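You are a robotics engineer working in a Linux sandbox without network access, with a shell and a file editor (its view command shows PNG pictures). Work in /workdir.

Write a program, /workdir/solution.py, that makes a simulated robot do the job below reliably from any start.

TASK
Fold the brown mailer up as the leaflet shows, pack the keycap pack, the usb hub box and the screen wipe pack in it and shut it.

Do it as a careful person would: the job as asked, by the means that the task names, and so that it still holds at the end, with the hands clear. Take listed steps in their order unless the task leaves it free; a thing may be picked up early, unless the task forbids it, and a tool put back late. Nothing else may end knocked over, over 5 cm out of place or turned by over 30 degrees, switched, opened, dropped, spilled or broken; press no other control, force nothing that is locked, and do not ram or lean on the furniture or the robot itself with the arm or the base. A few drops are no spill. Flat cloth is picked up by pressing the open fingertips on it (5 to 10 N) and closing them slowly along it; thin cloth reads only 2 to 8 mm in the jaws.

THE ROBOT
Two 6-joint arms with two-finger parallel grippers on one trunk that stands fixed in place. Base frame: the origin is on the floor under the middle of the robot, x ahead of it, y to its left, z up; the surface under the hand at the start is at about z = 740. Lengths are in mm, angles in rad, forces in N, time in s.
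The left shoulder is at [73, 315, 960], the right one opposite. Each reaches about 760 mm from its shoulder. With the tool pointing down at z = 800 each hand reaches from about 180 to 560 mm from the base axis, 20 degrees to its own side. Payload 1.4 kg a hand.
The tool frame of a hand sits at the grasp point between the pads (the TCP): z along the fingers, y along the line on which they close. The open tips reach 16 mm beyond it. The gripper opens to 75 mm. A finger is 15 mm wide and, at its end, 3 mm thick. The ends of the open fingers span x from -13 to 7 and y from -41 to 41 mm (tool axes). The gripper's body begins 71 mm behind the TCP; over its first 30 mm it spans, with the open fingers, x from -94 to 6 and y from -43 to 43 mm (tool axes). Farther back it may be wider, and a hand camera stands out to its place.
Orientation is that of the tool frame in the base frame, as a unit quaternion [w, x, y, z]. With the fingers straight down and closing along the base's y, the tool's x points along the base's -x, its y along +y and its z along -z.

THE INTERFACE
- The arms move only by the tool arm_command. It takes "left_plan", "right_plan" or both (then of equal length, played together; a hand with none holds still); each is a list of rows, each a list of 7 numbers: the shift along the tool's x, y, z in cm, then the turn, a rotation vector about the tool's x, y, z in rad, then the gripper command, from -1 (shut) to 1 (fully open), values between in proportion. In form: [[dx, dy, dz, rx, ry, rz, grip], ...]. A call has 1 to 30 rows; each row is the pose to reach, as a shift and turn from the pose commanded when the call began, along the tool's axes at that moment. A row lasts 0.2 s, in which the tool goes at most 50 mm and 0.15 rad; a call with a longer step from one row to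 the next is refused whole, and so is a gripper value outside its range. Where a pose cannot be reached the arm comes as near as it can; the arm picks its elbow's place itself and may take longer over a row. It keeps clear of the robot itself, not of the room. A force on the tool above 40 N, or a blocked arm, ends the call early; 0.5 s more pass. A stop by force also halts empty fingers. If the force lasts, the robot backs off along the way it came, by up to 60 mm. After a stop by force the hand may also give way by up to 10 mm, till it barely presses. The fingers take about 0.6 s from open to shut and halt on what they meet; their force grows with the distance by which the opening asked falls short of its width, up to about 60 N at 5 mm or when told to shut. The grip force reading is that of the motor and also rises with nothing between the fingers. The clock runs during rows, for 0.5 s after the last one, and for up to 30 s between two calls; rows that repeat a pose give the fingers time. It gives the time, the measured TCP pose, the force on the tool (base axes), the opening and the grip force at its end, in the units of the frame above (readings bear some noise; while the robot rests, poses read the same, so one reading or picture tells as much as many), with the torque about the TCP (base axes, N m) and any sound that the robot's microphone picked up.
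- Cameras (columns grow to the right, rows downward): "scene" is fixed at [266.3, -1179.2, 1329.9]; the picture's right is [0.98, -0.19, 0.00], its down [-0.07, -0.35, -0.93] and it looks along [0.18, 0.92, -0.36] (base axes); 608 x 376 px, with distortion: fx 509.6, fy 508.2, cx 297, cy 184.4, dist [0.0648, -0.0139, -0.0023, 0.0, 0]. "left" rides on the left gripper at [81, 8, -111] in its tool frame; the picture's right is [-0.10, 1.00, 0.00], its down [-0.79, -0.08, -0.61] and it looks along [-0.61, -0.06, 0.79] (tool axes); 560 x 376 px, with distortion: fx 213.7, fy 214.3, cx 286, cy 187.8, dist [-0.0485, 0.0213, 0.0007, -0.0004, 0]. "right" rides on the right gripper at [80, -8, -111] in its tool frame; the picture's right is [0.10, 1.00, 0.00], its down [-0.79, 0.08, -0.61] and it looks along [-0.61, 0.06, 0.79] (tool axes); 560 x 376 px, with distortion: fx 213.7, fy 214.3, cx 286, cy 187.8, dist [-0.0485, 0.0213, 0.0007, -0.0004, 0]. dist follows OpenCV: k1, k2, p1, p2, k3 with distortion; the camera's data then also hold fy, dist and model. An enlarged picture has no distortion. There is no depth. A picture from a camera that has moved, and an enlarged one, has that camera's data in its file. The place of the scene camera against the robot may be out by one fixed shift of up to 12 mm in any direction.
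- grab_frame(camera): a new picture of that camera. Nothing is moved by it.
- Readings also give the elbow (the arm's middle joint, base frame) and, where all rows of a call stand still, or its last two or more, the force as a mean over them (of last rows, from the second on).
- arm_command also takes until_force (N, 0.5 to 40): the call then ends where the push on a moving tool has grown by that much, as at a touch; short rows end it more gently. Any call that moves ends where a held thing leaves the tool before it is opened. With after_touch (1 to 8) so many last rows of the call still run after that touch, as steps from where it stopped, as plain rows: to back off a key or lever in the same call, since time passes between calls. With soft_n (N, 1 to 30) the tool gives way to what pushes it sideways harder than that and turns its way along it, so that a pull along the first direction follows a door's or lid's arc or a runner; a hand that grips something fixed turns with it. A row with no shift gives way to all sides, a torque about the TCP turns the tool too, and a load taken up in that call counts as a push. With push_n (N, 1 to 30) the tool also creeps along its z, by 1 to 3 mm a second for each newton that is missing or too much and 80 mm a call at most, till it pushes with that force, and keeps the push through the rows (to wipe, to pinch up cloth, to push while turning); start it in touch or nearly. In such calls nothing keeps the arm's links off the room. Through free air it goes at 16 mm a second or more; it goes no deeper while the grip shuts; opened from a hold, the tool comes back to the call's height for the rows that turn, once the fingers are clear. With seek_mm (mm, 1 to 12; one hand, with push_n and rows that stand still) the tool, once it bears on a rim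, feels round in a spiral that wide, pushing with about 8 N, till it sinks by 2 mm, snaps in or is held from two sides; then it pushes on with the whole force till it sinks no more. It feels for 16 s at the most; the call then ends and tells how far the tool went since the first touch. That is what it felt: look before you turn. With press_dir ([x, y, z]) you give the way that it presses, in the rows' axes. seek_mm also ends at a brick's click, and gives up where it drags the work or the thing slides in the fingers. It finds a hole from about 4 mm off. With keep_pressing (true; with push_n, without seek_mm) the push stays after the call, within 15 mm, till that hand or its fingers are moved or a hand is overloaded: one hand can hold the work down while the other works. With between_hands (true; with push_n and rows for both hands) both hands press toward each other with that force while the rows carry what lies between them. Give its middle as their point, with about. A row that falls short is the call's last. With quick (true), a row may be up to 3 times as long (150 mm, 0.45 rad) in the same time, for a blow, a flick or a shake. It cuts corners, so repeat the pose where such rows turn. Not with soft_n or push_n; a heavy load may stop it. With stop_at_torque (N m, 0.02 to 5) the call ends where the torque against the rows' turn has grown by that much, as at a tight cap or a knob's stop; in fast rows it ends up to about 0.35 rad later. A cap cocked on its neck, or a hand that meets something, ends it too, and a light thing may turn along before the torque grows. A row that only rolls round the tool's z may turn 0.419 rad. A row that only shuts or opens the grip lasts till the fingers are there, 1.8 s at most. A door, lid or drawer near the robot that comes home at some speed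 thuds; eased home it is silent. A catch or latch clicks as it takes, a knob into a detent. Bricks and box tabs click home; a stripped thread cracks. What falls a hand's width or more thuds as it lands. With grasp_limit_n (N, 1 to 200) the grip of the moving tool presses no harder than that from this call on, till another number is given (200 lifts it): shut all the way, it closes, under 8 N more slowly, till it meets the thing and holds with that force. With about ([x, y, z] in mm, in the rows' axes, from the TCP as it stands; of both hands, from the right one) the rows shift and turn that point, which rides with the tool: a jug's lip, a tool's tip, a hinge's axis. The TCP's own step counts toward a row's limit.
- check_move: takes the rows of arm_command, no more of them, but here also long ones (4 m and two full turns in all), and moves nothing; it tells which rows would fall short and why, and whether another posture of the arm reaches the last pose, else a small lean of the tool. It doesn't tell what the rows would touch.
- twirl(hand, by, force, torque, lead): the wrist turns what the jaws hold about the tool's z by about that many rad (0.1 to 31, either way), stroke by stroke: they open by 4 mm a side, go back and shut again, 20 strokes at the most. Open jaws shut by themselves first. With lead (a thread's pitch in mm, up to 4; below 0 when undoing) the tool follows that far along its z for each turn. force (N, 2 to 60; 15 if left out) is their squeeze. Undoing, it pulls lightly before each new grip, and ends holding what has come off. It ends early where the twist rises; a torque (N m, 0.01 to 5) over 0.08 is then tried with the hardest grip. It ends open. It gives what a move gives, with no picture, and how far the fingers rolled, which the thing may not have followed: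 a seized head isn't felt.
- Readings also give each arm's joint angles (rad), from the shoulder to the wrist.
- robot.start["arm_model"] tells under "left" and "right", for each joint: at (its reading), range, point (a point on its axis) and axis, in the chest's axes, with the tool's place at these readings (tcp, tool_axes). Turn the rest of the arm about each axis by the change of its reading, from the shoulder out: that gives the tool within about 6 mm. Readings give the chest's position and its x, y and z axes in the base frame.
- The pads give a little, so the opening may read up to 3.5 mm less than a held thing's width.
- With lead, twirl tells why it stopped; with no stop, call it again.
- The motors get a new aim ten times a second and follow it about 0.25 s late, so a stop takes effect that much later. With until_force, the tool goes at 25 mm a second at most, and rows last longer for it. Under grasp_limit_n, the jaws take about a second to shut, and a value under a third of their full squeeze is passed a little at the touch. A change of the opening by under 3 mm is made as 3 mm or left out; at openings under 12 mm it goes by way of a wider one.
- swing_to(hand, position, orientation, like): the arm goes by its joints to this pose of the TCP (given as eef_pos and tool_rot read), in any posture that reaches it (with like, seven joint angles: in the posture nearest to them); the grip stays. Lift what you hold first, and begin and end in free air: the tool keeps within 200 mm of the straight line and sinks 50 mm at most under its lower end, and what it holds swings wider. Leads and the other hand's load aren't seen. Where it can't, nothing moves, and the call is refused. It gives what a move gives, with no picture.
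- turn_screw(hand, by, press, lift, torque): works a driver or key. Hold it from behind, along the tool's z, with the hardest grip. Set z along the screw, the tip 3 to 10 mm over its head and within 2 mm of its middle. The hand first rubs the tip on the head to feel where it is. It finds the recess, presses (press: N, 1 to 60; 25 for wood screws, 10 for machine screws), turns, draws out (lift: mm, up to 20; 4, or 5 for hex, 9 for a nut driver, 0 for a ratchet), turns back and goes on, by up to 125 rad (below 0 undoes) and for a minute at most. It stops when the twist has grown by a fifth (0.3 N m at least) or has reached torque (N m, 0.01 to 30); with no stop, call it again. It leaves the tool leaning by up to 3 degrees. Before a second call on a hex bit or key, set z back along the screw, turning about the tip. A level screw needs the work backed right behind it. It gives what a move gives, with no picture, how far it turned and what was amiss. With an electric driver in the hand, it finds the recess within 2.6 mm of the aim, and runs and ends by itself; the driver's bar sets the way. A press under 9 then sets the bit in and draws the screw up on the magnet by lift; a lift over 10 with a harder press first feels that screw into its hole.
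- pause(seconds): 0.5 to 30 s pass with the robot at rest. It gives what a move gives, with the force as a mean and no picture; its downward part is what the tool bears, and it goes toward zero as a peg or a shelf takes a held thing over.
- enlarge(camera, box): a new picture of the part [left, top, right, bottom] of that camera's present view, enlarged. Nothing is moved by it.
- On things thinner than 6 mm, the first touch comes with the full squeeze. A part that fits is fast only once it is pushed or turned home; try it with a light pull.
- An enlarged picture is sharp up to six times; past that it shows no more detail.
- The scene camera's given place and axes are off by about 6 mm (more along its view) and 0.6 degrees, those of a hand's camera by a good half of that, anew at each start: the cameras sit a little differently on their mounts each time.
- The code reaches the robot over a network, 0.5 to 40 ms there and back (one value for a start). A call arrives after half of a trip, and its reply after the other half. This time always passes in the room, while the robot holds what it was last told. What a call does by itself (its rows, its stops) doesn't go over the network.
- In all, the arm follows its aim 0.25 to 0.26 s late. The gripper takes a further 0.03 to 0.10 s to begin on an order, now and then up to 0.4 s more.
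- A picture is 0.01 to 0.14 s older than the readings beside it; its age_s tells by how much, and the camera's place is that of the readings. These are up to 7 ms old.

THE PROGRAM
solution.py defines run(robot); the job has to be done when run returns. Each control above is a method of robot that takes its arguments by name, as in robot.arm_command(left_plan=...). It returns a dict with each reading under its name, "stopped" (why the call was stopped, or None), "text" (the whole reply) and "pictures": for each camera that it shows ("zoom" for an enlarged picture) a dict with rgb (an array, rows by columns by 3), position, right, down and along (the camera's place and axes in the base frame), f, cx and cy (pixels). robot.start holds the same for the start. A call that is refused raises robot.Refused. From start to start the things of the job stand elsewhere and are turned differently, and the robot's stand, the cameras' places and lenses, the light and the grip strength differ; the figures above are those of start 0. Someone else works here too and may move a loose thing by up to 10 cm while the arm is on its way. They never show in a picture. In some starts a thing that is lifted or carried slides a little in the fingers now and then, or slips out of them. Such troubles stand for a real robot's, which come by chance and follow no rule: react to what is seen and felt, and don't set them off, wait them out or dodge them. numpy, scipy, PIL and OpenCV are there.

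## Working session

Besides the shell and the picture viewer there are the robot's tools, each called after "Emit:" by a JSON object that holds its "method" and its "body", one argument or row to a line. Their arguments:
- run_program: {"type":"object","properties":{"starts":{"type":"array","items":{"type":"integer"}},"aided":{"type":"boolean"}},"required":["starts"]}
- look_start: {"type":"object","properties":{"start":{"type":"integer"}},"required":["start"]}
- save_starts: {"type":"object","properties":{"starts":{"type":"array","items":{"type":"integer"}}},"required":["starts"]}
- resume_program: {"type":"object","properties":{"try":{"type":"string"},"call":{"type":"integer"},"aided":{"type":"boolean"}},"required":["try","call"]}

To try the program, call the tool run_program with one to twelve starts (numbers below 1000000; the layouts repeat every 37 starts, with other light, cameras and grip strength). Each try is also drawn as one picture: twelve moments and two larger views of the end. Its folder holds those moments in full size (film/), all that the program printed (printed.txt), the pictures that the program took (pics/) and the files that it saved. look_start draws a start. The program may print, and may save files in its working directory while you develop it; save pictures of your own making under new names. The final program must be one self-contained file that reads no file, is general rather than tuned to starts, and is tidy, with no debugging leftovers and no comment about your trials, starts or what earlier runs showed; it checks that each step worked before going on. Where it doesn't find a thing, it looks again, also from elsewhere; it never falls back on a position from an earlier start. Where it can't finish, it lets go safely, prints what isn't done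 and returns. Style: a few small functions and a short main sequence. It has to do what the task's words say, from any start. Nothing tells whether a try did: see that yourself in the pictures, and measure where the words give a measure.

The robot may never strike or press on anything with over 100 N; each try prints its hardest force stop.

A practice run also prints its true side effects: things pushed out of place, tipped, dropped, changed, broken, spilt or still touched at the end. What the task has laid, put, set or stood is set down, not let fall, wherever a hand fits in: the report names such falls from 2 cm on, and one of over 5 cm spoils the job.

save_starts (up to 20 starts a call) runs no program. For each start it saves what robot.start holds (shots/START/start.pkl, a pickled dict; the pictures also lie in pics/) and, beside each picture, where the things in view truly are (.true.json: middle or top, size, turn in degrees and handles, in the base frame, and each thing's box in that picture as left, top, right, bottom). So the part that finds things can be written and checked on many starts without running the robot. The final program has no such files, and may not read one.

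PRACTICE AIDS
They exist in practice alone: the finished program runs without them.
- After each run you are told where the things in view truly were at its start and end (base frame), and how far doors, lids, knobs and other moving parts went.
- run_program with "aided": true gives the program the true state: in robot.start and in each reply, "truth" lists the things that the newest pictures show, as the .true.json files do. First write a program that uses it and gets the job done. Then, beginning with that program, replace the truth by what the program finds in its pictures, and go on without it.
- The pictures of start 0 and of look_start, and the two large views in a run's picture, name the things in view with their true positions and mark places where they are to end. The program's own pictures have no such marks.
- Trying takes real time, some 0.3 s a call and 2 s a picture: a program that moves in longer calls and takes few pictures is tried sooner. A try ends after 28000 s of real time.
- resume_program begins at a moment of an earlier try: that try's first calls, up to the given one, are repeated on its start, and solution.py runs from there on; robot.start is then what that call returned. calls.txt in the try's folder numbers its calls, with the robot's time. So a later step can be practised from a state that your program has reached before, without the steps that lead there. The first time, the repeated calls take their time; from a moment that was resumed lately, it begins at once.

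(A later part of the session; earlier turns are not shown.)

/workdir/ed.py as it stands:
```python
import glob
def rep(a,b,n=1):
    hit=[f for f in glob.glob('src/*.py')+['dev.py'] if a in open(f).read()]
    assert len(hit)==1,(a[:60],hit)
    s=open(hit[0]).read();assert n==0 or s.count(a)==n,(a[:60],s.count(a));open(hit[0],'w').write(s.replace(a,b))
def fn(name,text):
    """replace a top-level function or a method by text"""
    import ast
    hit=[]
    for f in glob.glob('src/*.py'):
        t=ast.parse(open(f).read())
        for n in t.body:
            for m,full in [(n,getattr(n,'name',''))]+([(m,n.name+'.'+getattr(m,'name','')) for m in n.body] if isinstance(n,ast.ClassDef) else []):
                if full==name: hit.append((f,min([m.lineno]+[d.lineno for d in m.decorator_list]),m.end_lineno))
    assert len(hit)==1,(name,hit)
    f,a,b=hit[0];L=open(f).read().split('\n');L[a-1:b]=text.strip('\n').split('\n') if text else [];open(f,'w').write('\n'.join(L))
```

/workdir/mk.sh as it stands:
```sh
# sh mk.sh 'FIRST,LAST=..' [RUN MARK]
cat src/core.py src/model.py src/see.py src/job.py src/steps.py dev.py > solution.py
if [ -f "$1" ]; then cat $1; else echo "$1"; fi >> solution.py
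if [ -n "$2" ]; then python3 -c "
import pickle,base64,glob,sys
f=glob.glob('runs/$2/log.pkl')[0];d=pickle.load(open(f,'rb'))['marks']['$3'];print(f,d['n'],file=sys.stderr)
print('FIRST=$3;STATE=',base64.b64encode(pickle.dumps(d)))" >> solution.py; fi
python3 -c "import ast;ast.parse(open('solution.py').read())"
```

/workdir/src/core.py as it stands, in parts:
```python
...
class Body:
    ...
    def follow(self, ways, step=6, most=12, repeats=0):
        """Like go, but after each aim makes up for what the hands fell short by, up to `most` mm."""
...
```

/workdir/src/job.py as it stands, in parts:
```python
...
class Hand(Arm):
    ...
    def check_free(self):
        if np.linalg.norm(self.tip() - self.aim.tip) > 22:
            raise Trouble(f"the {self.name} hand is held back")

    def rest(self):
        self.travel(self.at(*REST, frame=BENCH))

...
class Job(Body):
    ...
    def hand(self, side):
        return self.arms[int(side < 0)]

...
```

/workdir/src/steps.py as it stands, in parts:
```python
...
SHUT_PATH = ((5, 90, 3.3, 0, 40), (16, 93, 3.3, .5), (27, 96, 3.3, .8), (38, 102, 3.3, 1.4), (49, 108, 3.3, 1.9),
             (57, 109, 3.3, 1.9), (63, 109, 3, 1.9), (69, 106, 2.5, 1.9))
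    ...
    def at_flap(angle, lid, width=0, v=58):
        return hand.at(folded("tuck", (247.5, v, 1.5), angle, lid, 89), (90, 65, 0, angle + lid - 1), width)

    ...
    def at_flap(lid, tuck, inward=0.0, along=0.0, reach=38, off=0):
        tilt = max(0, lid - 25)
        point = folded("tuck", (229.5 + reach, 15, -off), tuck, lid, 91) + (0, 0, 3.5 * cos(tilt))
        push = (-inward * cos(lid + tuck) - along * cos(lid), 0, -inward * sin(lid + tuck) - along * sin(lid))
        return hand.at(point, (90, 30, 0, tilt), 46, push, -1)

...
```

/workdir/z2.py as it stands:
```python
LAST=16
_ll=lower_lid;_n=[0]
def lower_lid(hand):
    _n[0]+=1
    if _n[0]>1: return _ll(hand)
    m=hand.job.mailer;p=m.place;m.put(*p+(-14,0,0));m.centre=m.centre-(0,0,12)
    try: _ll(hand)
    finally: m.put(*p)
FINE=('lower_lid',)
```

```bash
cd /workdir && sed -n 290,540p src/steps.py
```

```text
def fold_side(job, side):
    """Makes one double side wall."""
    hand, folds = job.hand(side), job.mailer.folds
    job.unsure = [(name, side) for name in ("outer", "top", "inner")]
    if hand.clicked:
        return folds.update(dict.fromkeys(job.unsure, 90))
    with holding_front(hand.other):
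        for ears in ([], EARS):
            if folds["outer", side] < 10:
                for ear in ears:
                    fold_ear(hand, *ear)
                tip_sideways(hand.other)
                hand.look(("outer", side))
        if folds["back"] < 83 or folds["back"] + folds["lid"] > 92:
            lean_lid(hand)
        roll_side(hand)
        folds.update({(name, side): 90 for name in ("outer", "top", "inner", "front ear", "back ear")}, front=90, back=89)
        latch_side(hand)


def fold_tuck(job):
    """Pinches the tuck flap from the side and rolls it over, which also leans the lid back."""
    def at_flap(angle, lid, width=0, v=58):
        return hand.at(folded("tuck", (247.5, v, 1.5), angle, lid, 89), (90, 65, 0, angle + lid - 1), width)

    def fold(top):
        rest, lid, end = folds["tuck"], folds["lid"], max(60, .57 * top)
        hand.travel(at_flap(rest, lid, 40, 150).but((-50, 0, 20)), at_flap(rest, lid, 40, 110))
        hand.follow(at_flap(rest, lid, 40, 90), at_flap(rest, lid, 40), step=10)
        hand.go(*[at_flap(rest, lid)] * 3,
                *[at_flap(angle, min(lid, (angle - 30) / (top - 30) * (74 - top))) for angle in np.linspace(rest, top, 12)])
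        job.wait(5)
        hand.go(*[at_flap(*each) for each in np.linspace((top, 74 - top), (end, -18), 5)],
                *[at_flap(end, -18, 30)] * 2, at_flap(end, -18, 30, 130))
    hand, folds = job.hand(LEFT), job.mailer.folds
    with holding_front(hand.other):
        overfold(hand, "tuck", fold, *((57, 115, 130) if folds["wing", LEFT] < 30 else (46, 78, 80)))


def fold_wing(job, side):
    """Sweeps a wing of the lid inward and squeezes it against the lid."""
    def at_wing(angle, push=0.0, reach=43):
        point = folded(("wing", LEFT), (161.6, 82.3 + reach, -2.5), angle, folds["lid"] + 2 * push * cos(angle), 90)
        return hand.at(point, (88, 60, 0, folds["lid"] - 2), 50, (-push * cos(angle), -push * sin(angle), 0), -1)

    def squeeze(gap, behind=0, v=48):
        return hand.at(folded("lid", (159, v, -behind), folds["lid"], 90), (88, 67, 0, folds["lid"] - 2), gap, finger=1)

    def fold(top):
        rest = folds["wing", side]
        hand.travel(at_wing(60, 0, 110), at_wing(rest - 20, 0, 80))
        hand.follow(at_wing(rest - 25), *[at_wing(angle, min(3, (angle - rest) / 5)) for angle in np.linspace(rest + 5, 125, 7)],
                    most=15)
        hand.trim[:] = 0
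        hand.go(squeeze(35), squeeze(25), *[squeeze(12)] * 2, step=6)
        job.wait(.5 + (top - 150) / 2)
        hand.go(squeeze(20, 0, 53), squeeze(28, 0, 60), squeeze(36, 2, 66), squeeze(44, 4, 72), squeeze(52, 6, 78),
                squeeze(62, 8, 86), *[squeeze(75, 10, 95)] * 2, squeeze(75, 10, 150))
        hand.check_free()
    hand, folds = job.hand(side), job.mailer.folds
    with holding_front(hand.other):
        overfold(hand, ("wing", side), fold, 80, 150, 180, FRONT_LOOKOUT)


def fold_flaps(job):
    """Folds those of the lid's three flaps that do not stand folded yet."""
    folds = job.mailer.folds
    if folds["tuck"] < 42:
        fold_tuck(job)
    for side in (LEFT, RIGHT):
        if folds["wing", side] < 76:
            fold_wing(job, side)


# ------------------------------------------------------ packing and shutting

PACKING_WAYS = (-38, -38, 3), (19, 6.5, 9), (56, 47.5, 11)
BETWEEN_WINGS = 74  # how far to the side a pack may reach without lying under a wing of the lid


def in_box(hand, v, z, back=0, pitch=33):
    """An aim `v` to the left of the box's middle, drawn `back` along the fingers; the wrist leans clear of wall and lid."""
    aim = hand.at((4, v * hand.side, z), (0, pitch, -.27 * v * hand.side))
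    return aim.but(-back * aim.axes[:, 2])


def put_in(job, pack, first, last, hover):
    """Lowers the pack into the box `first` to the left of its middle, and slides it up to its neighbour, to `last`."""
    def at_place(v, above, back=0):
        return in_box(hand, v, CARD + GRIP_HEIGHT + hover + above, back, min(pitch, 36))
    for tries_left in (2, 1, 0):
        if any(is_packed(pack, job.mailer, view) for view in job.look()):
            return
        if not tries_left:
            raise Trouble(f"the {pack.name} does not stay in the box")
        hand, pitch = take(job, pack, PACKING_PITCHES)
        with holding_side(hand.other):
            hand.go(hand.aim.but((0, 0, 40)), step=10)
            hand.trim[:] = 0
            hand.go(*[hand.at(point, (0, min(pitch, 36), 0)) for point in ((-20, 210, 100), (-48, 145, 105))],
                    at_place(first, 22, 85), at_place(first, 22, 45), step=16)
            hand.follow(at_place(first, 12, 20), at_place(first, 10), most=8)
            hand.follow(at_place(first, 0), at_place(last, 0), step=3, most=10, repeats=2)
            release(hand, 6)
            pack.put(*job.mailer.world((4, last, 0))[:2], job.mailer.place[2])
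            hand.go(*[at_place(last, *each).but(width=hand.aim.width) for each in ((10, 10), (10, 110))])


def draw_in(hand, pack, edge):
    """Draws a pack whose edge lies too near the side wall toward the middle, under the shut fingers."""
    start, end = hand.side * (np.array([edge, BETWEEN_WINGS - 4]) - pack.size[1] / 2 - 5)
    top = CARD + pack.size[2] + 3
    with holding_side(hand.other):
        hand.travel(hand.at((-60, 100, 140), (0, 33, 0)), in_box(hand, start, top + 22, 85))
        hand.follow(in_box(hand, start, top + 12, 20), in_box(hand, start, top + 8), most=8)
        hand.go(*[in_box(hand, start, top).but(push=(0, 0, -force)) for force in (0, 2, 4, 4)], step=3)
        for pull in np.arange(2, 8, .6):
            hand.go(in_box(hand, end, top).but(push=(0, -pull * hand.side, -4)), step=3)
            if (hand.tip() - hand.aim.tip)[1] * hand.side < 1:
                break
        hand.go(in_box(hand, end, top), in_box(hand, end, top + 12, 10), in_box(hand, end, top + 12, 110))


def close_up(job):
    """Makes sure that the packs leave room for the lid's wings."""
    for slack in (0, 1, 2, 3, 6):
        edges = {(hand.other, pack): far_edge(pack, job.mailer, view, -hand.side)
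                 for hand, view in zip(job.arms, job.look()) for pack in job.packs}
        if max(edges.values()) <= BETWEEN_WINGS + slack:
            return
        draw_in(*max(edges, key=edges.get), max(edges.values()))
    raise Trouble("a pack lies in the way of the lid")


def lower_lid(hand):
    """Pulls the lid down by its tuck flap, which is kept bent so that it goes in behind the front wall."""
    def at_flap(lid, tuck, inward=0.0, along=0.0, reach=38, off=0):
        tilt = max(0, lid - 25)
        point = folded("tuck", (229.5 + reach, 15, -off), tuck, lid, 91) + (0, 0, 3.5 * cos(tilt))
        push = (-inward * cos(lid + tuck) - along * cos(lid), 0, -inward * sin(lid + tuck) - along * sin(lid))
        return hand.at(point, (90, 30, 0, tilt), 46, push, -1)

    def on_lid(lid, tilt, force):
        return hand.at(folded("lid", (195.6, 15, 0), lid, 91) + (0, 0, 3.5), (90, 30, 0, tilt), 50, (0, 0, -force), 1)
    rest = np.array([hand.job.mailer.folds[name] for name in ("lid", "tuck")])
    hand.travel(hand.at((0, 170, 225), (90, 30, 0), 46), at_flap(*rest, off=25))
    hand.follow(at_flap(*rest, reach=42, off=5), at_flap(*rest, 1, 0, 42), at_flap(*rest + (8, 15), 3, -.8, 41),
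                *[at_flap(*each) for each in SHUT_PATH if each[0] > rest[0] + 8], most=10)
    hand.trim[:] = 0
    hand.go(on_lid(70, 35, 2), on_lid(78, 15, 3), on_lid(87, -3, 3), step=4)
    hand.go(hand.aim.but((0, 0, 25)), step=6)


def shut(job):
    """Brings the lid down, presses it home and sees that it stays there."""
    hand, folds, job.unsure = job.hand(LEFT), job.mailer.folds, ["lid", "tuck"]
    job.look("tuck")
    if folds["lid"] < 10:
        fold_flaps(job)
    with holding_side(hand.other):
        if folds["lid"] < 60:
            lower_lid(hand)
        press = hand.at((-30, 15, 69), (90, 30, 0), 20)
        hand.go(press.but((0, 0, 30)), press, press.but(push=(0, 0, -5)), step=6)
        job.wait(DWELL)
        hand.go(press, press.but((0, 0, 40), 46), step=4)
        hand.travel(hand.at(*LOW_LOOKOUT, 46))
    folds.update(lid=90, tuck=90)
    job.look("lid", place=LOW_LOOKOUT)
    if folds["lid"] < 85:
        raise Trouble("the lid stands open")


# ------------------------------------------------------------------ the job

TRIES = 6


def let_go(job):
    """Eases off and draws the hands out, the one that holds the mailer last; a pack is put back where it lay."""
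    for hand in sorted(job.arms, key=lambda hand: hand is job.holder):
        pack, hand.load = hand.load, None
        hand.restart(hand.sent, hand.aim.width)
        carries, width = pack and hand.width > pack.size[1] - 6, min(75, hand.width + 20)
        aim = hand.aim.but(width=0 if carries else width)
        backs = [aim.but((0, 0, 70 - back) - back * aim.axes[:, 2]) for back in (55, 35, 15, 0) if hand is not job.holder]
        back = next(filter(hand.reaches, backs), aim.but((0, 0, 50)))
        with suppress(Trouble):
            if aim.tip[2] < TABLE + 190:
                hand.go(*[hand.aim] * 3, *[aim] * 3, back, hand.above(back, max(0, TABLE + 170 - back.tip[2])))
            if carries:
                hand.go(hand.grasp.but((0, 0, 100), 0), hand.grasp.but(width=0), *[hand.grasp] * 3, hand.above(hand.grasp, 120))
            hand.go(hand.aim, grasp_limit_n=200)
        p, R = chain(hand.side, hand.sent)[:2]
        with suppress(job.robot.Refused):
            job.take(job.robot.swing_to(hand=hand.name, position=p.tolist(),
                                        orientation=np.roll(Rotation.from_matrix(R).as_quat(), 1).tolist()))
        hand.restart(hand.sent, hand.aim.width)
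    job.holder = None


def look_again(job):
    """Looks at what was last worked on; a mailer that is not where it was is searched for."""
    try:
        job.look(*job.unsure)
    except Trouble:
        job.search(job.mailer)
        job.look(*job.unsure)


def attempt(job, step, *arguments):
    """Does a step; where it goes wrong, lets go, looks and begins it again."""
    for failures in range(TRIES):
        try:
            if failures and step is not survey:
                look_again(job)
            return step(job, *arguments)
        except (Trouble, job.robot.Refused):
            let_go(job)
            if failures == TRIES - 1:
                raise


def steps(job):
    """The job in order: what each step does, its function and its arguments."""
    return [("find the things", survey),
            *[("set the packs aside", make_room, pack) for pack in job.packs],
            ("raise the lid", raise_back),
            ("stand the front wall up", stand_front),
            ("stand the back wall up", stand_back),
            *[("fold the ears in", fold_ears, side) for side in (LEFT, RIGHT)],
            *[("roll the side walls in", fold_side, side) for side in (RIGHT, LEFT)],
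            ("fold the lid's flaps", fold_flaps),
            *[(f"pack the {pack.name}", put_in, pack, *way) for pack, way in zip(job.packs, PACKING_WAYS)],
            ("close the packs up", close_up),
            ("shut the lid", shut)]


def run(robot):
    job = Job(robot)
    undone = steps(job)
    try:
        while undone:
            attempt(job, *undone[0][1:])
            undone.pop(0)
        print("The mailer is folded, packed and shut.")
    except (Trouble, robot.Refused) as trouble:
        print(f"Stopped, as {trouble}. Not done:", ", ".join(dict.fromkeys(name for name, *_ in undone)))
    with suppress(Trouble, robot.Refused):
        job.travel({hand: [hand.at(*REST, 75, frame=BENCH)] for hand in job.arms})
```

```bash
cd /workdir && cat l.sh; cat dev.py; ls runs | tail -20; sh l.sh 113 0 10000 | head -60
```

```text
# sh l.sh RUN [FROMSTEP] [TOSTEP]: compact log
if [ -d runs/$1 ]; then F=runs/$1/out.txt; else F=$(ls runs/$1*/out.txt); fi
for f in $F; do awk -v a=${2:-0} -v b=${3:-99} '/^== [0-9]/{s=$2} s>=a&&s<=b' $f | grep -v "^   holding" | sed 's/^ *//; s/ #[0-9]*//' | cut -c1-150; done
# ---- development harness
import pickle, base64, traceback, time, sys, types, io, zlib
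np.set_printoptions(precision=1,suppress=True,linewidth=200)
NAME={'front wall':'front','back wall':'back','lid':'lid','tuck flap':'tuck'};SHORT=dict(front='F',back='B',lid='Lid',tuck='T')
for _s,_k in((1,'left'),(-1,'right')):
    for _a,_b,_c in(('front ear','front ear','fe'),('back ear','back ear','be'),('outer wall','outer','o'),('wall top','top','t'),('inner wall','inner','i'),('lid wing','wing','w')): NAME[_k+' '+_a]=(_b,_s);SHORT[_b,_s]=_k[0]+_c
def true_mailer(T,fresh):
    m=T['brown mailer'];an=[np.radians(m['yaw']+90)]
    for k,o in(('front wall',90),('back wall',-90),('left outer wall',0),('right outer wall',180)):
        if k in fresh and 'fake' not in T[k]: an+=[np.arctan2(T[k]['axis'][1],T[k]['axis'][0])-np.radians(o)]*2
    r=Mailer(*m['centre'][:2],np.degrees(np.angle(np.exp(2j*np.array(an)).sum())/2));r.folds.update({v:float(T[k]['now']) for k,v in NAME.items() if k in T});return r
def I(x): return str(np.round(x).astype(int).tolist()).replace(',','')
class Spy:
    def __init__(s,r):
        s.r=r;s.start=r.start;s.Refused=r.Refused;s.n=0;s.f=open('out.txt','w');s.T={};s.fresh=set();s.log=[];s.marks={};s.tag='';s.kw={};s.job=None;s.last=r.start;s.old={};s.moves=[];s.looks=[];s.agree=0
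        s.seen(r.start)
        if 'scene' in r.start.get('pictures',{}): s.scene={k:v for k,v in r.start['pictures']['scene'].items() if k!='rgb'}
    def seen(s,r):
        if r.get('truth'):
            d={t['name'].replace('brown mailer ',''):t for t in r['truth']};s.T.update(d);s.fresh=set(d)
            for w,sg in(('back',1),('front',-1)):
                for sd,k in((1,'left'),(-1,'right')):
                    if w+' wall' not in d and f'{k} {w} ear' in d:
                        a=np.array(d[f'{k} {w} ear']['axis'])*sd;s.T[w+' wall']=dict(s.T.get(w+' wall',{}),now=np.degrees(np.arctan2(a[2]*sg,np.hypot(*a[:2])*np.sign(a[0]))),fake=1);s.fresh.add(w+' wall')
    def P(s,*a): print(*a,file=s.f,flush=True)
    def __getattr__(s,name):
        def call(**kw):
            r=getattr(s.r,name)(**kw);s.n+=1;s.seen(r);s.kw=kw
            if 't' in r and 'left_width' in r: s.last=r
            if r.get('stopped'): s.P('! STOPPED',s.n,r['stopped'][:110])
            for l in r['text'].split('\n'):
                if name=='arm_command' and l.strip() and not l.startswith(('t:','left_','right_','left joints','right joints','chest','stopped','truth','stops so')): s.P('!',s.n,l[:200])
            for k,p in (r.get('pictures') or {}).items():
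                if name in('grab_frame','enlarge'): s.log.append(dict(n=s.n,tag=s.tag,cam=kw['camera'],pic={**p,'rgb':cv2.imencode('.png',p['rgb'])[1]},T=dict(s.T),fresh=s.fresh,state=s.state()))
            return r
        return call
    def state(s):
        if s.job is None: return
        keep=[a.greys for a in s.job.arms]
        for a in s.job.arms: a.greys=[None]*6
        s.job.robot=None;b=zlib.compress(pickle.dumps(s.job));s.job.robot=s
        for a,g in zip(s.job.arms,keep): a.greys=g
        return b
    def mark(s,name): s.marks[name]=dict(n=s.n,state=s.state(),scene=s.scene,T=dict(s.T))
    def zoom(s,P,half,tag=''):
        c=s.scene;d=np.array(P)-c['position'];z=d@c['along'];s.tag=tag
        x=c['cx']+c['f']*(d@c['right'])/z;y=c['cy']+c['f']*(d@c['down'])/z;h=c['f']*half/z
        s.enlarge(camera='scene',box=[int(v) for v in(max(0,x-1.6*h),max(0,y-h),min(608,x+1.6*h),min(376,y+h))]);s.tag=''
    def new(s,k,v):
        r='' if s.old.get(k)==v else v;s.old[k]=v;return r
    def place(s,x,y,turn):
        a,b=getattr(s.job,'gauge',(Thing(),Thing()));return np.r_[b.world(a.local(np.array([x,y,740])))[:2],turn-a.place[2]+b.place[2]]
    def packs(s):
        o='';m=s.job.mailer
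        for p in s.job.packs:
            if p.name in s.fresh:
                t=s.T[p.name];q=s.place(*t['centre'][:2],t['yaw'])
                if s.new(p.name,str((t['centre'],t['yaw'],t.get('tilt')))): o+=f" {p.name[:3]}{I(m.local(np.r_[q[:2],t['centre'][2]]))}{(q[2]-m.place[2]+90)%180-90:.0f}/{t.get('tilt')}"
        return o
    def st(s,tag=''):
        b=s.job;m=b.mailer
        o=f"{tag} #{s.n} "+' '.join(s.new(a.name,f"{a.name[0].upper()}{I(m.local(a.tip()))}e{I(m.axes.T@(a.tip()-a.aim.tip))}w{a.width:.{int(7<a.width<13)}f}"+(f"f{s.last[a.name+'_contact_force'][2]:.0f}" if a.name+'_plan' in s.kw and s.last[a.name+'_contact_force'][2]>8 else '')) for a in b.arms)
        if 'brown mailer' in s.fresh: t=s.T['brown mailer'];o+=s.new('M',f" M{I(s.place(*true_mailer(s.T,s.fresh).place)-m.place)}"+(f"/{t.get('tilt')}" if t.get('tilt') else ''))
        o+=' '+' '.join(s.new(k,f"{SHORT[NAME[k]]}={round(s.T[k]['now'],1 if tag in('press','latch_side',' .','lean_wall') and 'wall' in k else None)}") for k in sorted(s.fresh) if k in NAME and (abs(s.T[k]['now'])>1.6 or k in s.old))
        s.P('   '+' '.join((o+s.packs()).split()))
def _wrap(cls,name,after):
    f=getattr(cls,name)
    def g(*a,**k):
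        try: return f(*a,**k)
        finally: after(*a,**k)
    setattr(cls,name,g)
def _caller():
    f=sys._getframe(2)
    while f.f_code.co_name in('g','fine','go','travel','follow','<genexpr>','<lambda>'): f=f.f_back
    return f.f_code.co_name
def _went(b,ways,step=8,**k):
    f=sys._getframe(2)
    if f.f_code.co_name=='follow' and _caller() not in FINE: pass
    elif step<30 or _caller() not in('look','search','survey','inspect','slide','holding'): S.st(_caller())
    for a in ways:
        if not a.aim.push.any(): S.moves.append((a.side,step,_caller(),a.q,a.wanted,a.command,a.drive))
def _agree(f,_=Fit.agreement): S.agree=_(f);return S.agree
def _looked(b,*c,hands=(),**k):
    m=b.mailer;o=f"look {len(hands) and hands[0].name[0]} #{S.n} {I(m.place)} a={S.agree:.2f}"
    t=true_mailer(S.T,S.fresh) if S.T else None
    if t: o+=f" err{m.place-S.place(*t.place)}"
    for n,a in m.folds.items():
        if S.new(('est',n),f'{a:.1f}') not in('','0.0') or (t and abs(t.folds[n]-a)>8): o+=f" {SHORT[n]}={a:.0f}"+(f"({t.folds[n]:.0f})" if t else '')
    S.P(' '+' '.join(o.split()));S.looks.append((S.n,c,len(hands) or 2))
def _locate(th,views,_=locate):
    r=_(th,views);t=S.T.get(th.name);o=''
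    if t and r: e=th.place-S.place(*t['centre'][:2],t['yaw']);e[2]=(e[2]+90)%180-90;o=f'err{e}'
    S.P(f' locate #{S.n}',th.name[:6],r,I(th.place),o);return r
def hooks():
    global locate,let_go,calibrate
    def let_go(b,_=let_go):
        e=sys.exc_info()[1]
        if e: S.P('== RETRY',repr(e),[f'{f.name}:{f.lineno}' for f in traceback.extract_tb(e.__traceback__) if f.name not in('g','fine','go','play','attempt')]);S.zoom(b.mailer.world((0,0,80)),200,'fail')
        _(b)
    def fine(b,ways,step=8,_=Body.go,**k):
        name=_caller()
        if name not in FINE or step==30: return _(b,ways,step,**k)
        for i,aims in enumerate(zip(*ways.values())):
            if i: S.st(' .')
            _(b,{a:[x] for a,x in zip(ways,aims)},step,**k)
    Body.go=fine
    _wrap(Body,'go',_went);_wrap(Body,'follow',lambda *a,**k:S.st(_caller()));_wrap(Body,'wait',lambda b,t:t>1 and S.st('wait'));_wrap(Job,'look',_looked);Fit.agreement=_agree;locate=_locate
    def calibrate(b,ss,_=calibrate): c=_(b,ss);S.P('  learn',len(ss),f'{c:.2f}',b.mailer.place);return c
class Unp(pickle.Unpickler):
    def find_class(s,m,n): return globals()[n] if not m.startswith(('numpy','builtins','copyreg')) and n in globals() else super().find_class(m,n)
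def loads(b): return Unp(io.BytesIO(zlib.decompress(b))).load()
_m=types.ModuleType('sol');sys.modules['sol']=_m
for _k,_v in list(globals().items()):
    if isinstance(_v,type) and _v.__module__==Spy.__module__ and _v is not Spy: setattr(_m,_k,_v);_v.__module__='sol'
FIRST,LAST,FINE=0,99,()
def run(robot):
    global S
    S=Spy(robot);hooks()
    try:
        if 'STATE' in globals():
            d=pickle.loads(base64.b64decode(STATE));b=loads(d['state']);b.holder=None;[vars(a.aim).setdefault('twist',np.zeros(3)) for a in b.arms];b.robot=S;S.n=d['n'];S.scene=d['scene'];S.T={**d['T'],**S.T} if S.T else {}
        else: b=Job(S)
        S.job=b
        if 'test' in globals(): return test(b)
        for i,(name,step,*args) in list(enumerate(steps(b)))[FIRST:LAST+1]:
            S.mark(str(i));S.P(f'== {i} {name} call {S.n} t={S.last["t"]:.0f}')
            step(b,*args) if TRIES==1 else attempt(b,step,*args)
            if i==0 and S.T: b.gauge=(true_mailer(S.T,S.fresh),Thing(*b.mailer.place));S.P(' sites',I(b.first_site),I(b.site),'edge',b.table_edge)
        S.mark(str(i+1));S.P(f'== END call {S.n} t={S.last["t"]:.0f}')
    except Exception as e:
        S.P('== FAIL',repr(e),[f'{f.name}:{f.lineno}' for f in traceback.extract_tb(e.__traceback__) if f.name!='g']);S.zoom(S.job.mailer.world((0,0,80)),200,'fail')
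    finally: pickle.dump(dict(log=S.log,marks=S.marks,moves=S.moves,looks=S.looks),open('log.pkl','wb'))
107_start1130
107_start1132
107_start1135
108_start1118
109_start1118
109_start1999
109_start2004
109_start2009
109_start2011
109_start2029
111_start3700
111_start3703
111_start3704
111_start3707
111_start3710
111_start3712
111_start3714
111_start3716
112_start3716
113_start3716
== 16 shut the lid call 579 t=1040
look 0 [388 1 0] a=0.98 err[-0.4 0.9 -0.3] F=90(90) B=91(91) Lid=-13(-13) T=65(63) lfe=90(90) lbe=90(90) lo=90(90) lt=90(90) li=90(89) lw=84(93) rfe=9
look l [389 1 0] a=0.96 err[ 0.6 0.9 -0.3] B=91(90) Lid=-14(-13) T=64(63) lw=84(93)
lower_lid L[86 17 218]e[-2 2 -2]w46 R[1 -92 77]e[-2 0 -5]w0 M[13 -1 0] li=89 Lid=-17 T=57
lower_lid L[74 16 205]e[0 1 -2]w46 Lid=-15
lower_lid L[66 18 198]e[-5 3 -4]w46
lower_lid L[56 15 191]e[8 0 1]w46 B=91 Lid=-8 T=61
lower_lid L[43 14 189]e[16 -1 14]w46 Lid=-2 T=59
lower_lid L[32 13 185]e[22 -2 23]w46f11 R[2 -92 77]e[-1 0 -5]w0 Lid=5 T=54
lower_lid L[28 12 182]e[34 -3 36]w46f13 Lid=7
lower_lid L[23 11 175]e[39 -4 45]w46f13 Lid=11 scr[19 -47 23]2/0
lower_lid L[21 10 170]e[45 -5 57]w46f12 B=90 Lid=13 usb[17 -2 24]2/0
lower_lid L[19 9 164]e[47 -6 62]w46f16 M[13 -2 0] Lid=16 T=55
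lower_lid L[-18 14 109]e[14 -1 17]w46 R[1 -91 77]e[-2 0 -5]w0 M[12 -1 1] Lid=53 T=36 scr[18 -47 23]3/0 usb[17 -2 24]3/0 key[22 51 24]1/0
lower_lid L[-27 14 97]e[9 -1 14]w46 Lid=63 T=26 usb[16 -2 24]3/0 key[21 51 24]1/0
lower_lid
. L[-18 11 104]e[18 -4 24]w50 F=90.2 li=89.5 lt=89.9 Lid=57 ri=89.8 ro=90.0 rt=89.5 T=29
. L[-28 10 88]e[15 -5 11]w50 Lid=76 T=-39
lower_lid L[-30 11 80]e[16 -4 6]w50 F=90 li=90 lt=90 Lid=89 ri=90 ro=90 rt=90 T=-77
lower_lid L[-35 10 106]e[11 -5 7]w49 Lid=71 T=-49
shut L[-46 12 67]e[-16 -3 -2]w21f9 R[-13 -91 65]e[-2 0 -5]w0 M[-2 -1 1] Lid=92 T=-91 usb[2 -1 12]3/0 key[8 51 12]1/0
wait L[-46 12 66]e[-16 -3 -3]w21 T=-92 scr[4 -46 11]3/0
shut L[-32 15 108]e[-2 0 -1]w47 R[-13 -91 65]e[-2 1 -5]w0 Lid=60 T=-47 usb[3 -1 12]3/0
shut L[-21 181 128]e[-1 1 -2]w47 lo=90 Lid=57
look 0 [387 1 0] a=0.94 err[-0.4 0.8 -0.7] F=90(90) B=91(90) Lid=58(57) T=95(-47) lw=84(93)
== RETRY Trouble('the lid stands open') ['shut:1443']
let_go L[-25 223 178]e[-2 1 -1]w20 R[-24 -182 125]e[-6 -3 -5]w0 M[0 -1 1]
let_go
let_go L[-25 223 178]e[0 0 0]w20 R[-31 -225 174]e[-4 -1 -2]w20
let_go
look 0 [387 1 1] a=0.98 err[-0.8 1.4 -0.1] F=90(90) B=91(90) Lid=55(57) T=129(-47) lw=84(93)
look 0 [387 1 1] a=0.97 err[-0.8 1.4 -0.1] T=129(-47) lw=84(93)
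look l [387 0 1] a=0.95 err[-0.7 0.7 -0.2] Lid=55(57) T=129(-47) lw=84(93)
lower_lid L[-40 23 97]e[-1 8 -3]w46 R[-11 -91 66]e[-1 -1 -4]w0 Lid=64 T=-49
lower_lid L[-19 22 97]e[0 7 -1]w46 Lid=66 T=-72
lower_lid L[-11 22 97]e[3 7 -1]w46 Lid=65 T=-79
lower_lid L[1 15 104]e[9 0 11]w46 M[3 -2 -1] B=88 Lid=64 T=-76 scr[7 -47 11]1/0 usb[7 -2 12]1/0 key[13 50 12]-1/0
lower_lid L[-34 10 82]e[1 -5 -1]w45 Lid=76 T=-57
lower_lid
. L[-37 13 83]e[0 -2 3]w48 F=89.4 li=89.5 lt=89.8 Lid=74 ri=89.8 ro=90.4 rt=89.5 T=-65
. L[-42 17 74]e[1 2 -3]w48 Lid=81 T=-47
lower_lid L[-45 18 71]e[1 3 -3]w49 F=89 li=90 lt=90 Lid=88 ri=90 ro=90 rt=90 T=-73
lower_lid L[-45 16 98]e[1 1 0]w48 Lid=70 T=-49
shut L[-43 15 66]e[-13 0 -3]w20f11 F=90 Lid=92 T=-92
wait L[-43 15 66]e[-13 0 -3]w20 R[-11 -91 65]e[-1 -1 -5]w0 F=89 usb[8 -2 12]1/0
shut L[-30 16 108]e[0 1 -1]w47 R[-11 -91 66]e[-1 -1 -4]w0 Lid=60 T=-47 scr[8 -47 11]1/0
shut L[-22 180 129]e[-2 0 -1]w47 B=90 Lid=57
look 0 [389 1 0] a=0.94 err[-0.3 0.8 -0.2] Lid=56(57) T=91(-47) lw=84(93)
== RETRY Trouble('the lid stands open') ['shut:1443']
let_go L[-33 220 179]e[-2 -1 -1]w20 R[-22 -180 129]e[-3 0 -1]w0 M[0 -1 0]
let_go L[-34 220 179]e[-2 -1 -1]w20
let_go L[-34 220 179]e[0 0 0]w20 R[-26 -222 179]e[-2 1 0]w20
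let_go R[-26 -222 180]e[-2 0 1]w20
look 0 [389 1 0] a=0.97 err[-0.6 0.9 -0.1] F=90(89) B=91(90) Lid=56(57) T=130(-47) lw=84(93)
look 0 [389 1 0] a=0.97 err[-0.6 0.8 -0.1] F=89(89) B=91(90) Lid=56(57) T=130(-47) lw=84(93)
look l [389 0 0] a=0.95 err[-0.5 0.3 -0.2] Lid=56(57) T=130(-47) lw=84(93)
lower_lid L[-38 23 97]e[1 8 -2]w46 R[-11 -92 65]e[-2 -1 -5]w0 M[1 0 0] Lid=65 T=-49
lower_lid L[-20 21 95]e[-2 6 -2]w46 Lid=68 T=-72
lower_lid L[-11 22 96]e[2 7 -2]w46 R[-11 -92 65]e[-1 -1 -5]w0 Lid=67 T=-79
lower_lid L[0 18 99]e[7 3 7]w46 M[5 -1 -2] T=-75 scr[9 -47 11]0/0 usb[9 -2 12]0/0 key[15 50 12]-2/0
```

```bash
cd /workdir && cat > e.py <<'EOF'
from ed import *
rep('''    hand.follow(at_flap(*rest, reach=42, off=5), at_flap(*rest, 1, 0, 42), at_flap(*rest + (8, 15), 3, -.8, 41),
                *[at_flap(*each) for each in SHUT_PATH if each[0] > rest[0] + 8], most=10)
''','''    for aim in (at_flap(*rest, reach=42, off=5), at_flap(*rest, 1, 0, 42), at_flap(*rest + (8, 15), 3, -.8, 41),
                *[at_flap(*each) for each in SHUT_PATH if each[0] > rest[0] + 8]):
        hand.follow(aim, most=10)
        hand.check_free()
''')
EOF
python3 e.py && sh mk.sh z2.py 111_start3716 16
```

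```text
runs/111_start3716/log.pkl 579
```

Emit:
{"method": "resume_program", "body": {
  "try": "111_start3716",
  "call": 579,
  "aided": true
}}

```text
start 3716: the program ran to its end; ended at 1139 s after 65 calls; force stops 0; side effects: none; picture: runs/114_start3716/film.png
truly, at the start (base frame, mm): brown mailer middle [339.0, 23.0, 741.0], turned -122.0 degrees; keycap pack middle [425.0, 435.0, 749.0], turned 73.0 degrees; brown mailer inside top [343.0, 20.0, 743.0], turned -122.0 degrees; usb hub box middle [249.0, 349.0, 749.0], turned -95.0 degrees; screen wipe pack middle [273.0, -367.0, 748.0], turned 82.0 degrees; brown mailer right outer wall middle [273.0, -83.0, 741.0], turned to -0.0 degrees (shut 90.0, open 0.0); brown mailer right front ear middle [205.0, -29.0, 741.0], turned to -0.0 degrees (shut 90.0, open 0.0); brown mailer right wall top middle [254.0, -113.0, 741.0], turned to 0.0 degrees (shut 90.0, open 0.0); brown mailer front wall middle [265.0, 69.0, 741.0], turned to 0.0 degrees (shut 90.0, open 0.0); brown mailer right inner wall middle [236.0, -142.0, 741.0], turned to 0.0 degrees (shut 90.0, open 0.0); brown mailer right back ear middle [352.0, -121.0, 741.0], turned to 0.0 degrees (shut 90.0, open 0.0); brown mailer back wall middle [414.0, -24.0, 741.0], turned to -0.0 degrees (shut 90.0, open 0.0); brown mailer left front ear middle [327.0, 166.0, 741.0], turned to -0.0 degrees (shut 90.0, open 0.0); brown mailer right lid wing middle [432.0, -159.0, 741.0], turned to 0.0 degrees (shut 90.0, open 0.0); brown mailer left outer wall middle [405.0, 129.0, 741.0], turned to -0.0 degrees (shut 90.0, open 0.0); brown mailer lid middle [487.0, -70.0, 741.0], turned to -0.0 degrees (shut 90.0, open 0.0)
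truly, at the end (base frame, mm): brown mailer middle [395.0, 2.0, 741.0], turned -90.0 degrees; keycap pack middle [404.0, 53.0, 752.0], turned 0.0 degrees; brown mailer left wall top middle [395.0, 92.0, 805.0], turned to 89.9 degrees (shut 90.0, open 0.0); brown mailer right wall top middle [396.0, -89.0, 805.0], turned to 89.5 degrees (shut 90.0, open 0.0); brown mailer left outer wall middle [395.0, 95.0, 773.0], turned to 89.6 degrees (shut 90.0, open 0.0); brown mailer right outer wall middle [396.0, -92.0, 773.0], turned to 89.6 degrees (shut 90.0, open 0.0); brown mailer left inner wall middle [395.0, 88.0, 774.0], turned to 89.4 degrees (shut 90.0, open 0.0); brown mailer right lid wing middle [397.0, -80.0, 779.0], turned to 90.9 degrees (shut 90.0, open 0.0); brown mailer right inner wall middle [396.0, -85.0, 774.0], turned to 89.8 degrees (shut 90.0, open 0.0); brown mailer left back ear middle [426.0, 92.0, 771.0], turned to 89.5 degrees (shut 90.0, open 0.0); brown mailer lid middle [396.0, 2.0, 802.0], turned to 91.5 degrees (shut 90.0, open 0.0); brown mailer tuck flap middle [341.0, 1.0, 772.0], turned to 88.1 degrees (shut 90.0, open 0.0); brown mailer front wall middle [338.0, 1.0, 773.0], turned to 89.4 degrees (shut 90.0, open 0.0); brown mailer back wall middle [451.0, 2.0, 773.0], turned to 90.9 degrees (shut 90.0, open 0.0); leaflet middle [729.0, -265.0, 873.0], turned -87.0 degrees
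truly, parts that move: brown mailer right outer wall turns from 90 (shut) to 0 (open) degrees: -0 at the start, -0 to 90.4 on the way, 89.6 at the end; brown mailer right front ear turns from 90 (shut) to 0 (open) degrees: -0 at the start, -0 to 90 on the way, 89.5 at the end; brown mailer right wall top turns from 90 (shut) to 0 (open) degrees: 0 at the start, 0 to 89.5 on the way, 89.5 at the end; brown mailer front wall turns from 90 (shut) to 0 (open) degrees: 0 at the start, 0 to 90.2 on the way, 89.4 at the end; brown mailer right inner wall turns from 90 (shut) to 0 (open) degrees: 0 at the start, 0 to 89.8 on the way, 89.8 at the end; brown mailer right back ear turns from 90 (shut) to 0 (open) degrees: 0 at the start, 0 to 0 on the way, 0 at the end; brown mailer back wall turns from 90 (shut) to 0 (open) degrees: -0 at the start, -0 to 91.2 on the way, 90.9 at the end; brown mailer left front ear turns from 90 (shut) to 0 (open) degrees: -0 at the start, -0 to 89.5 on the way, 89.5 at the end
```

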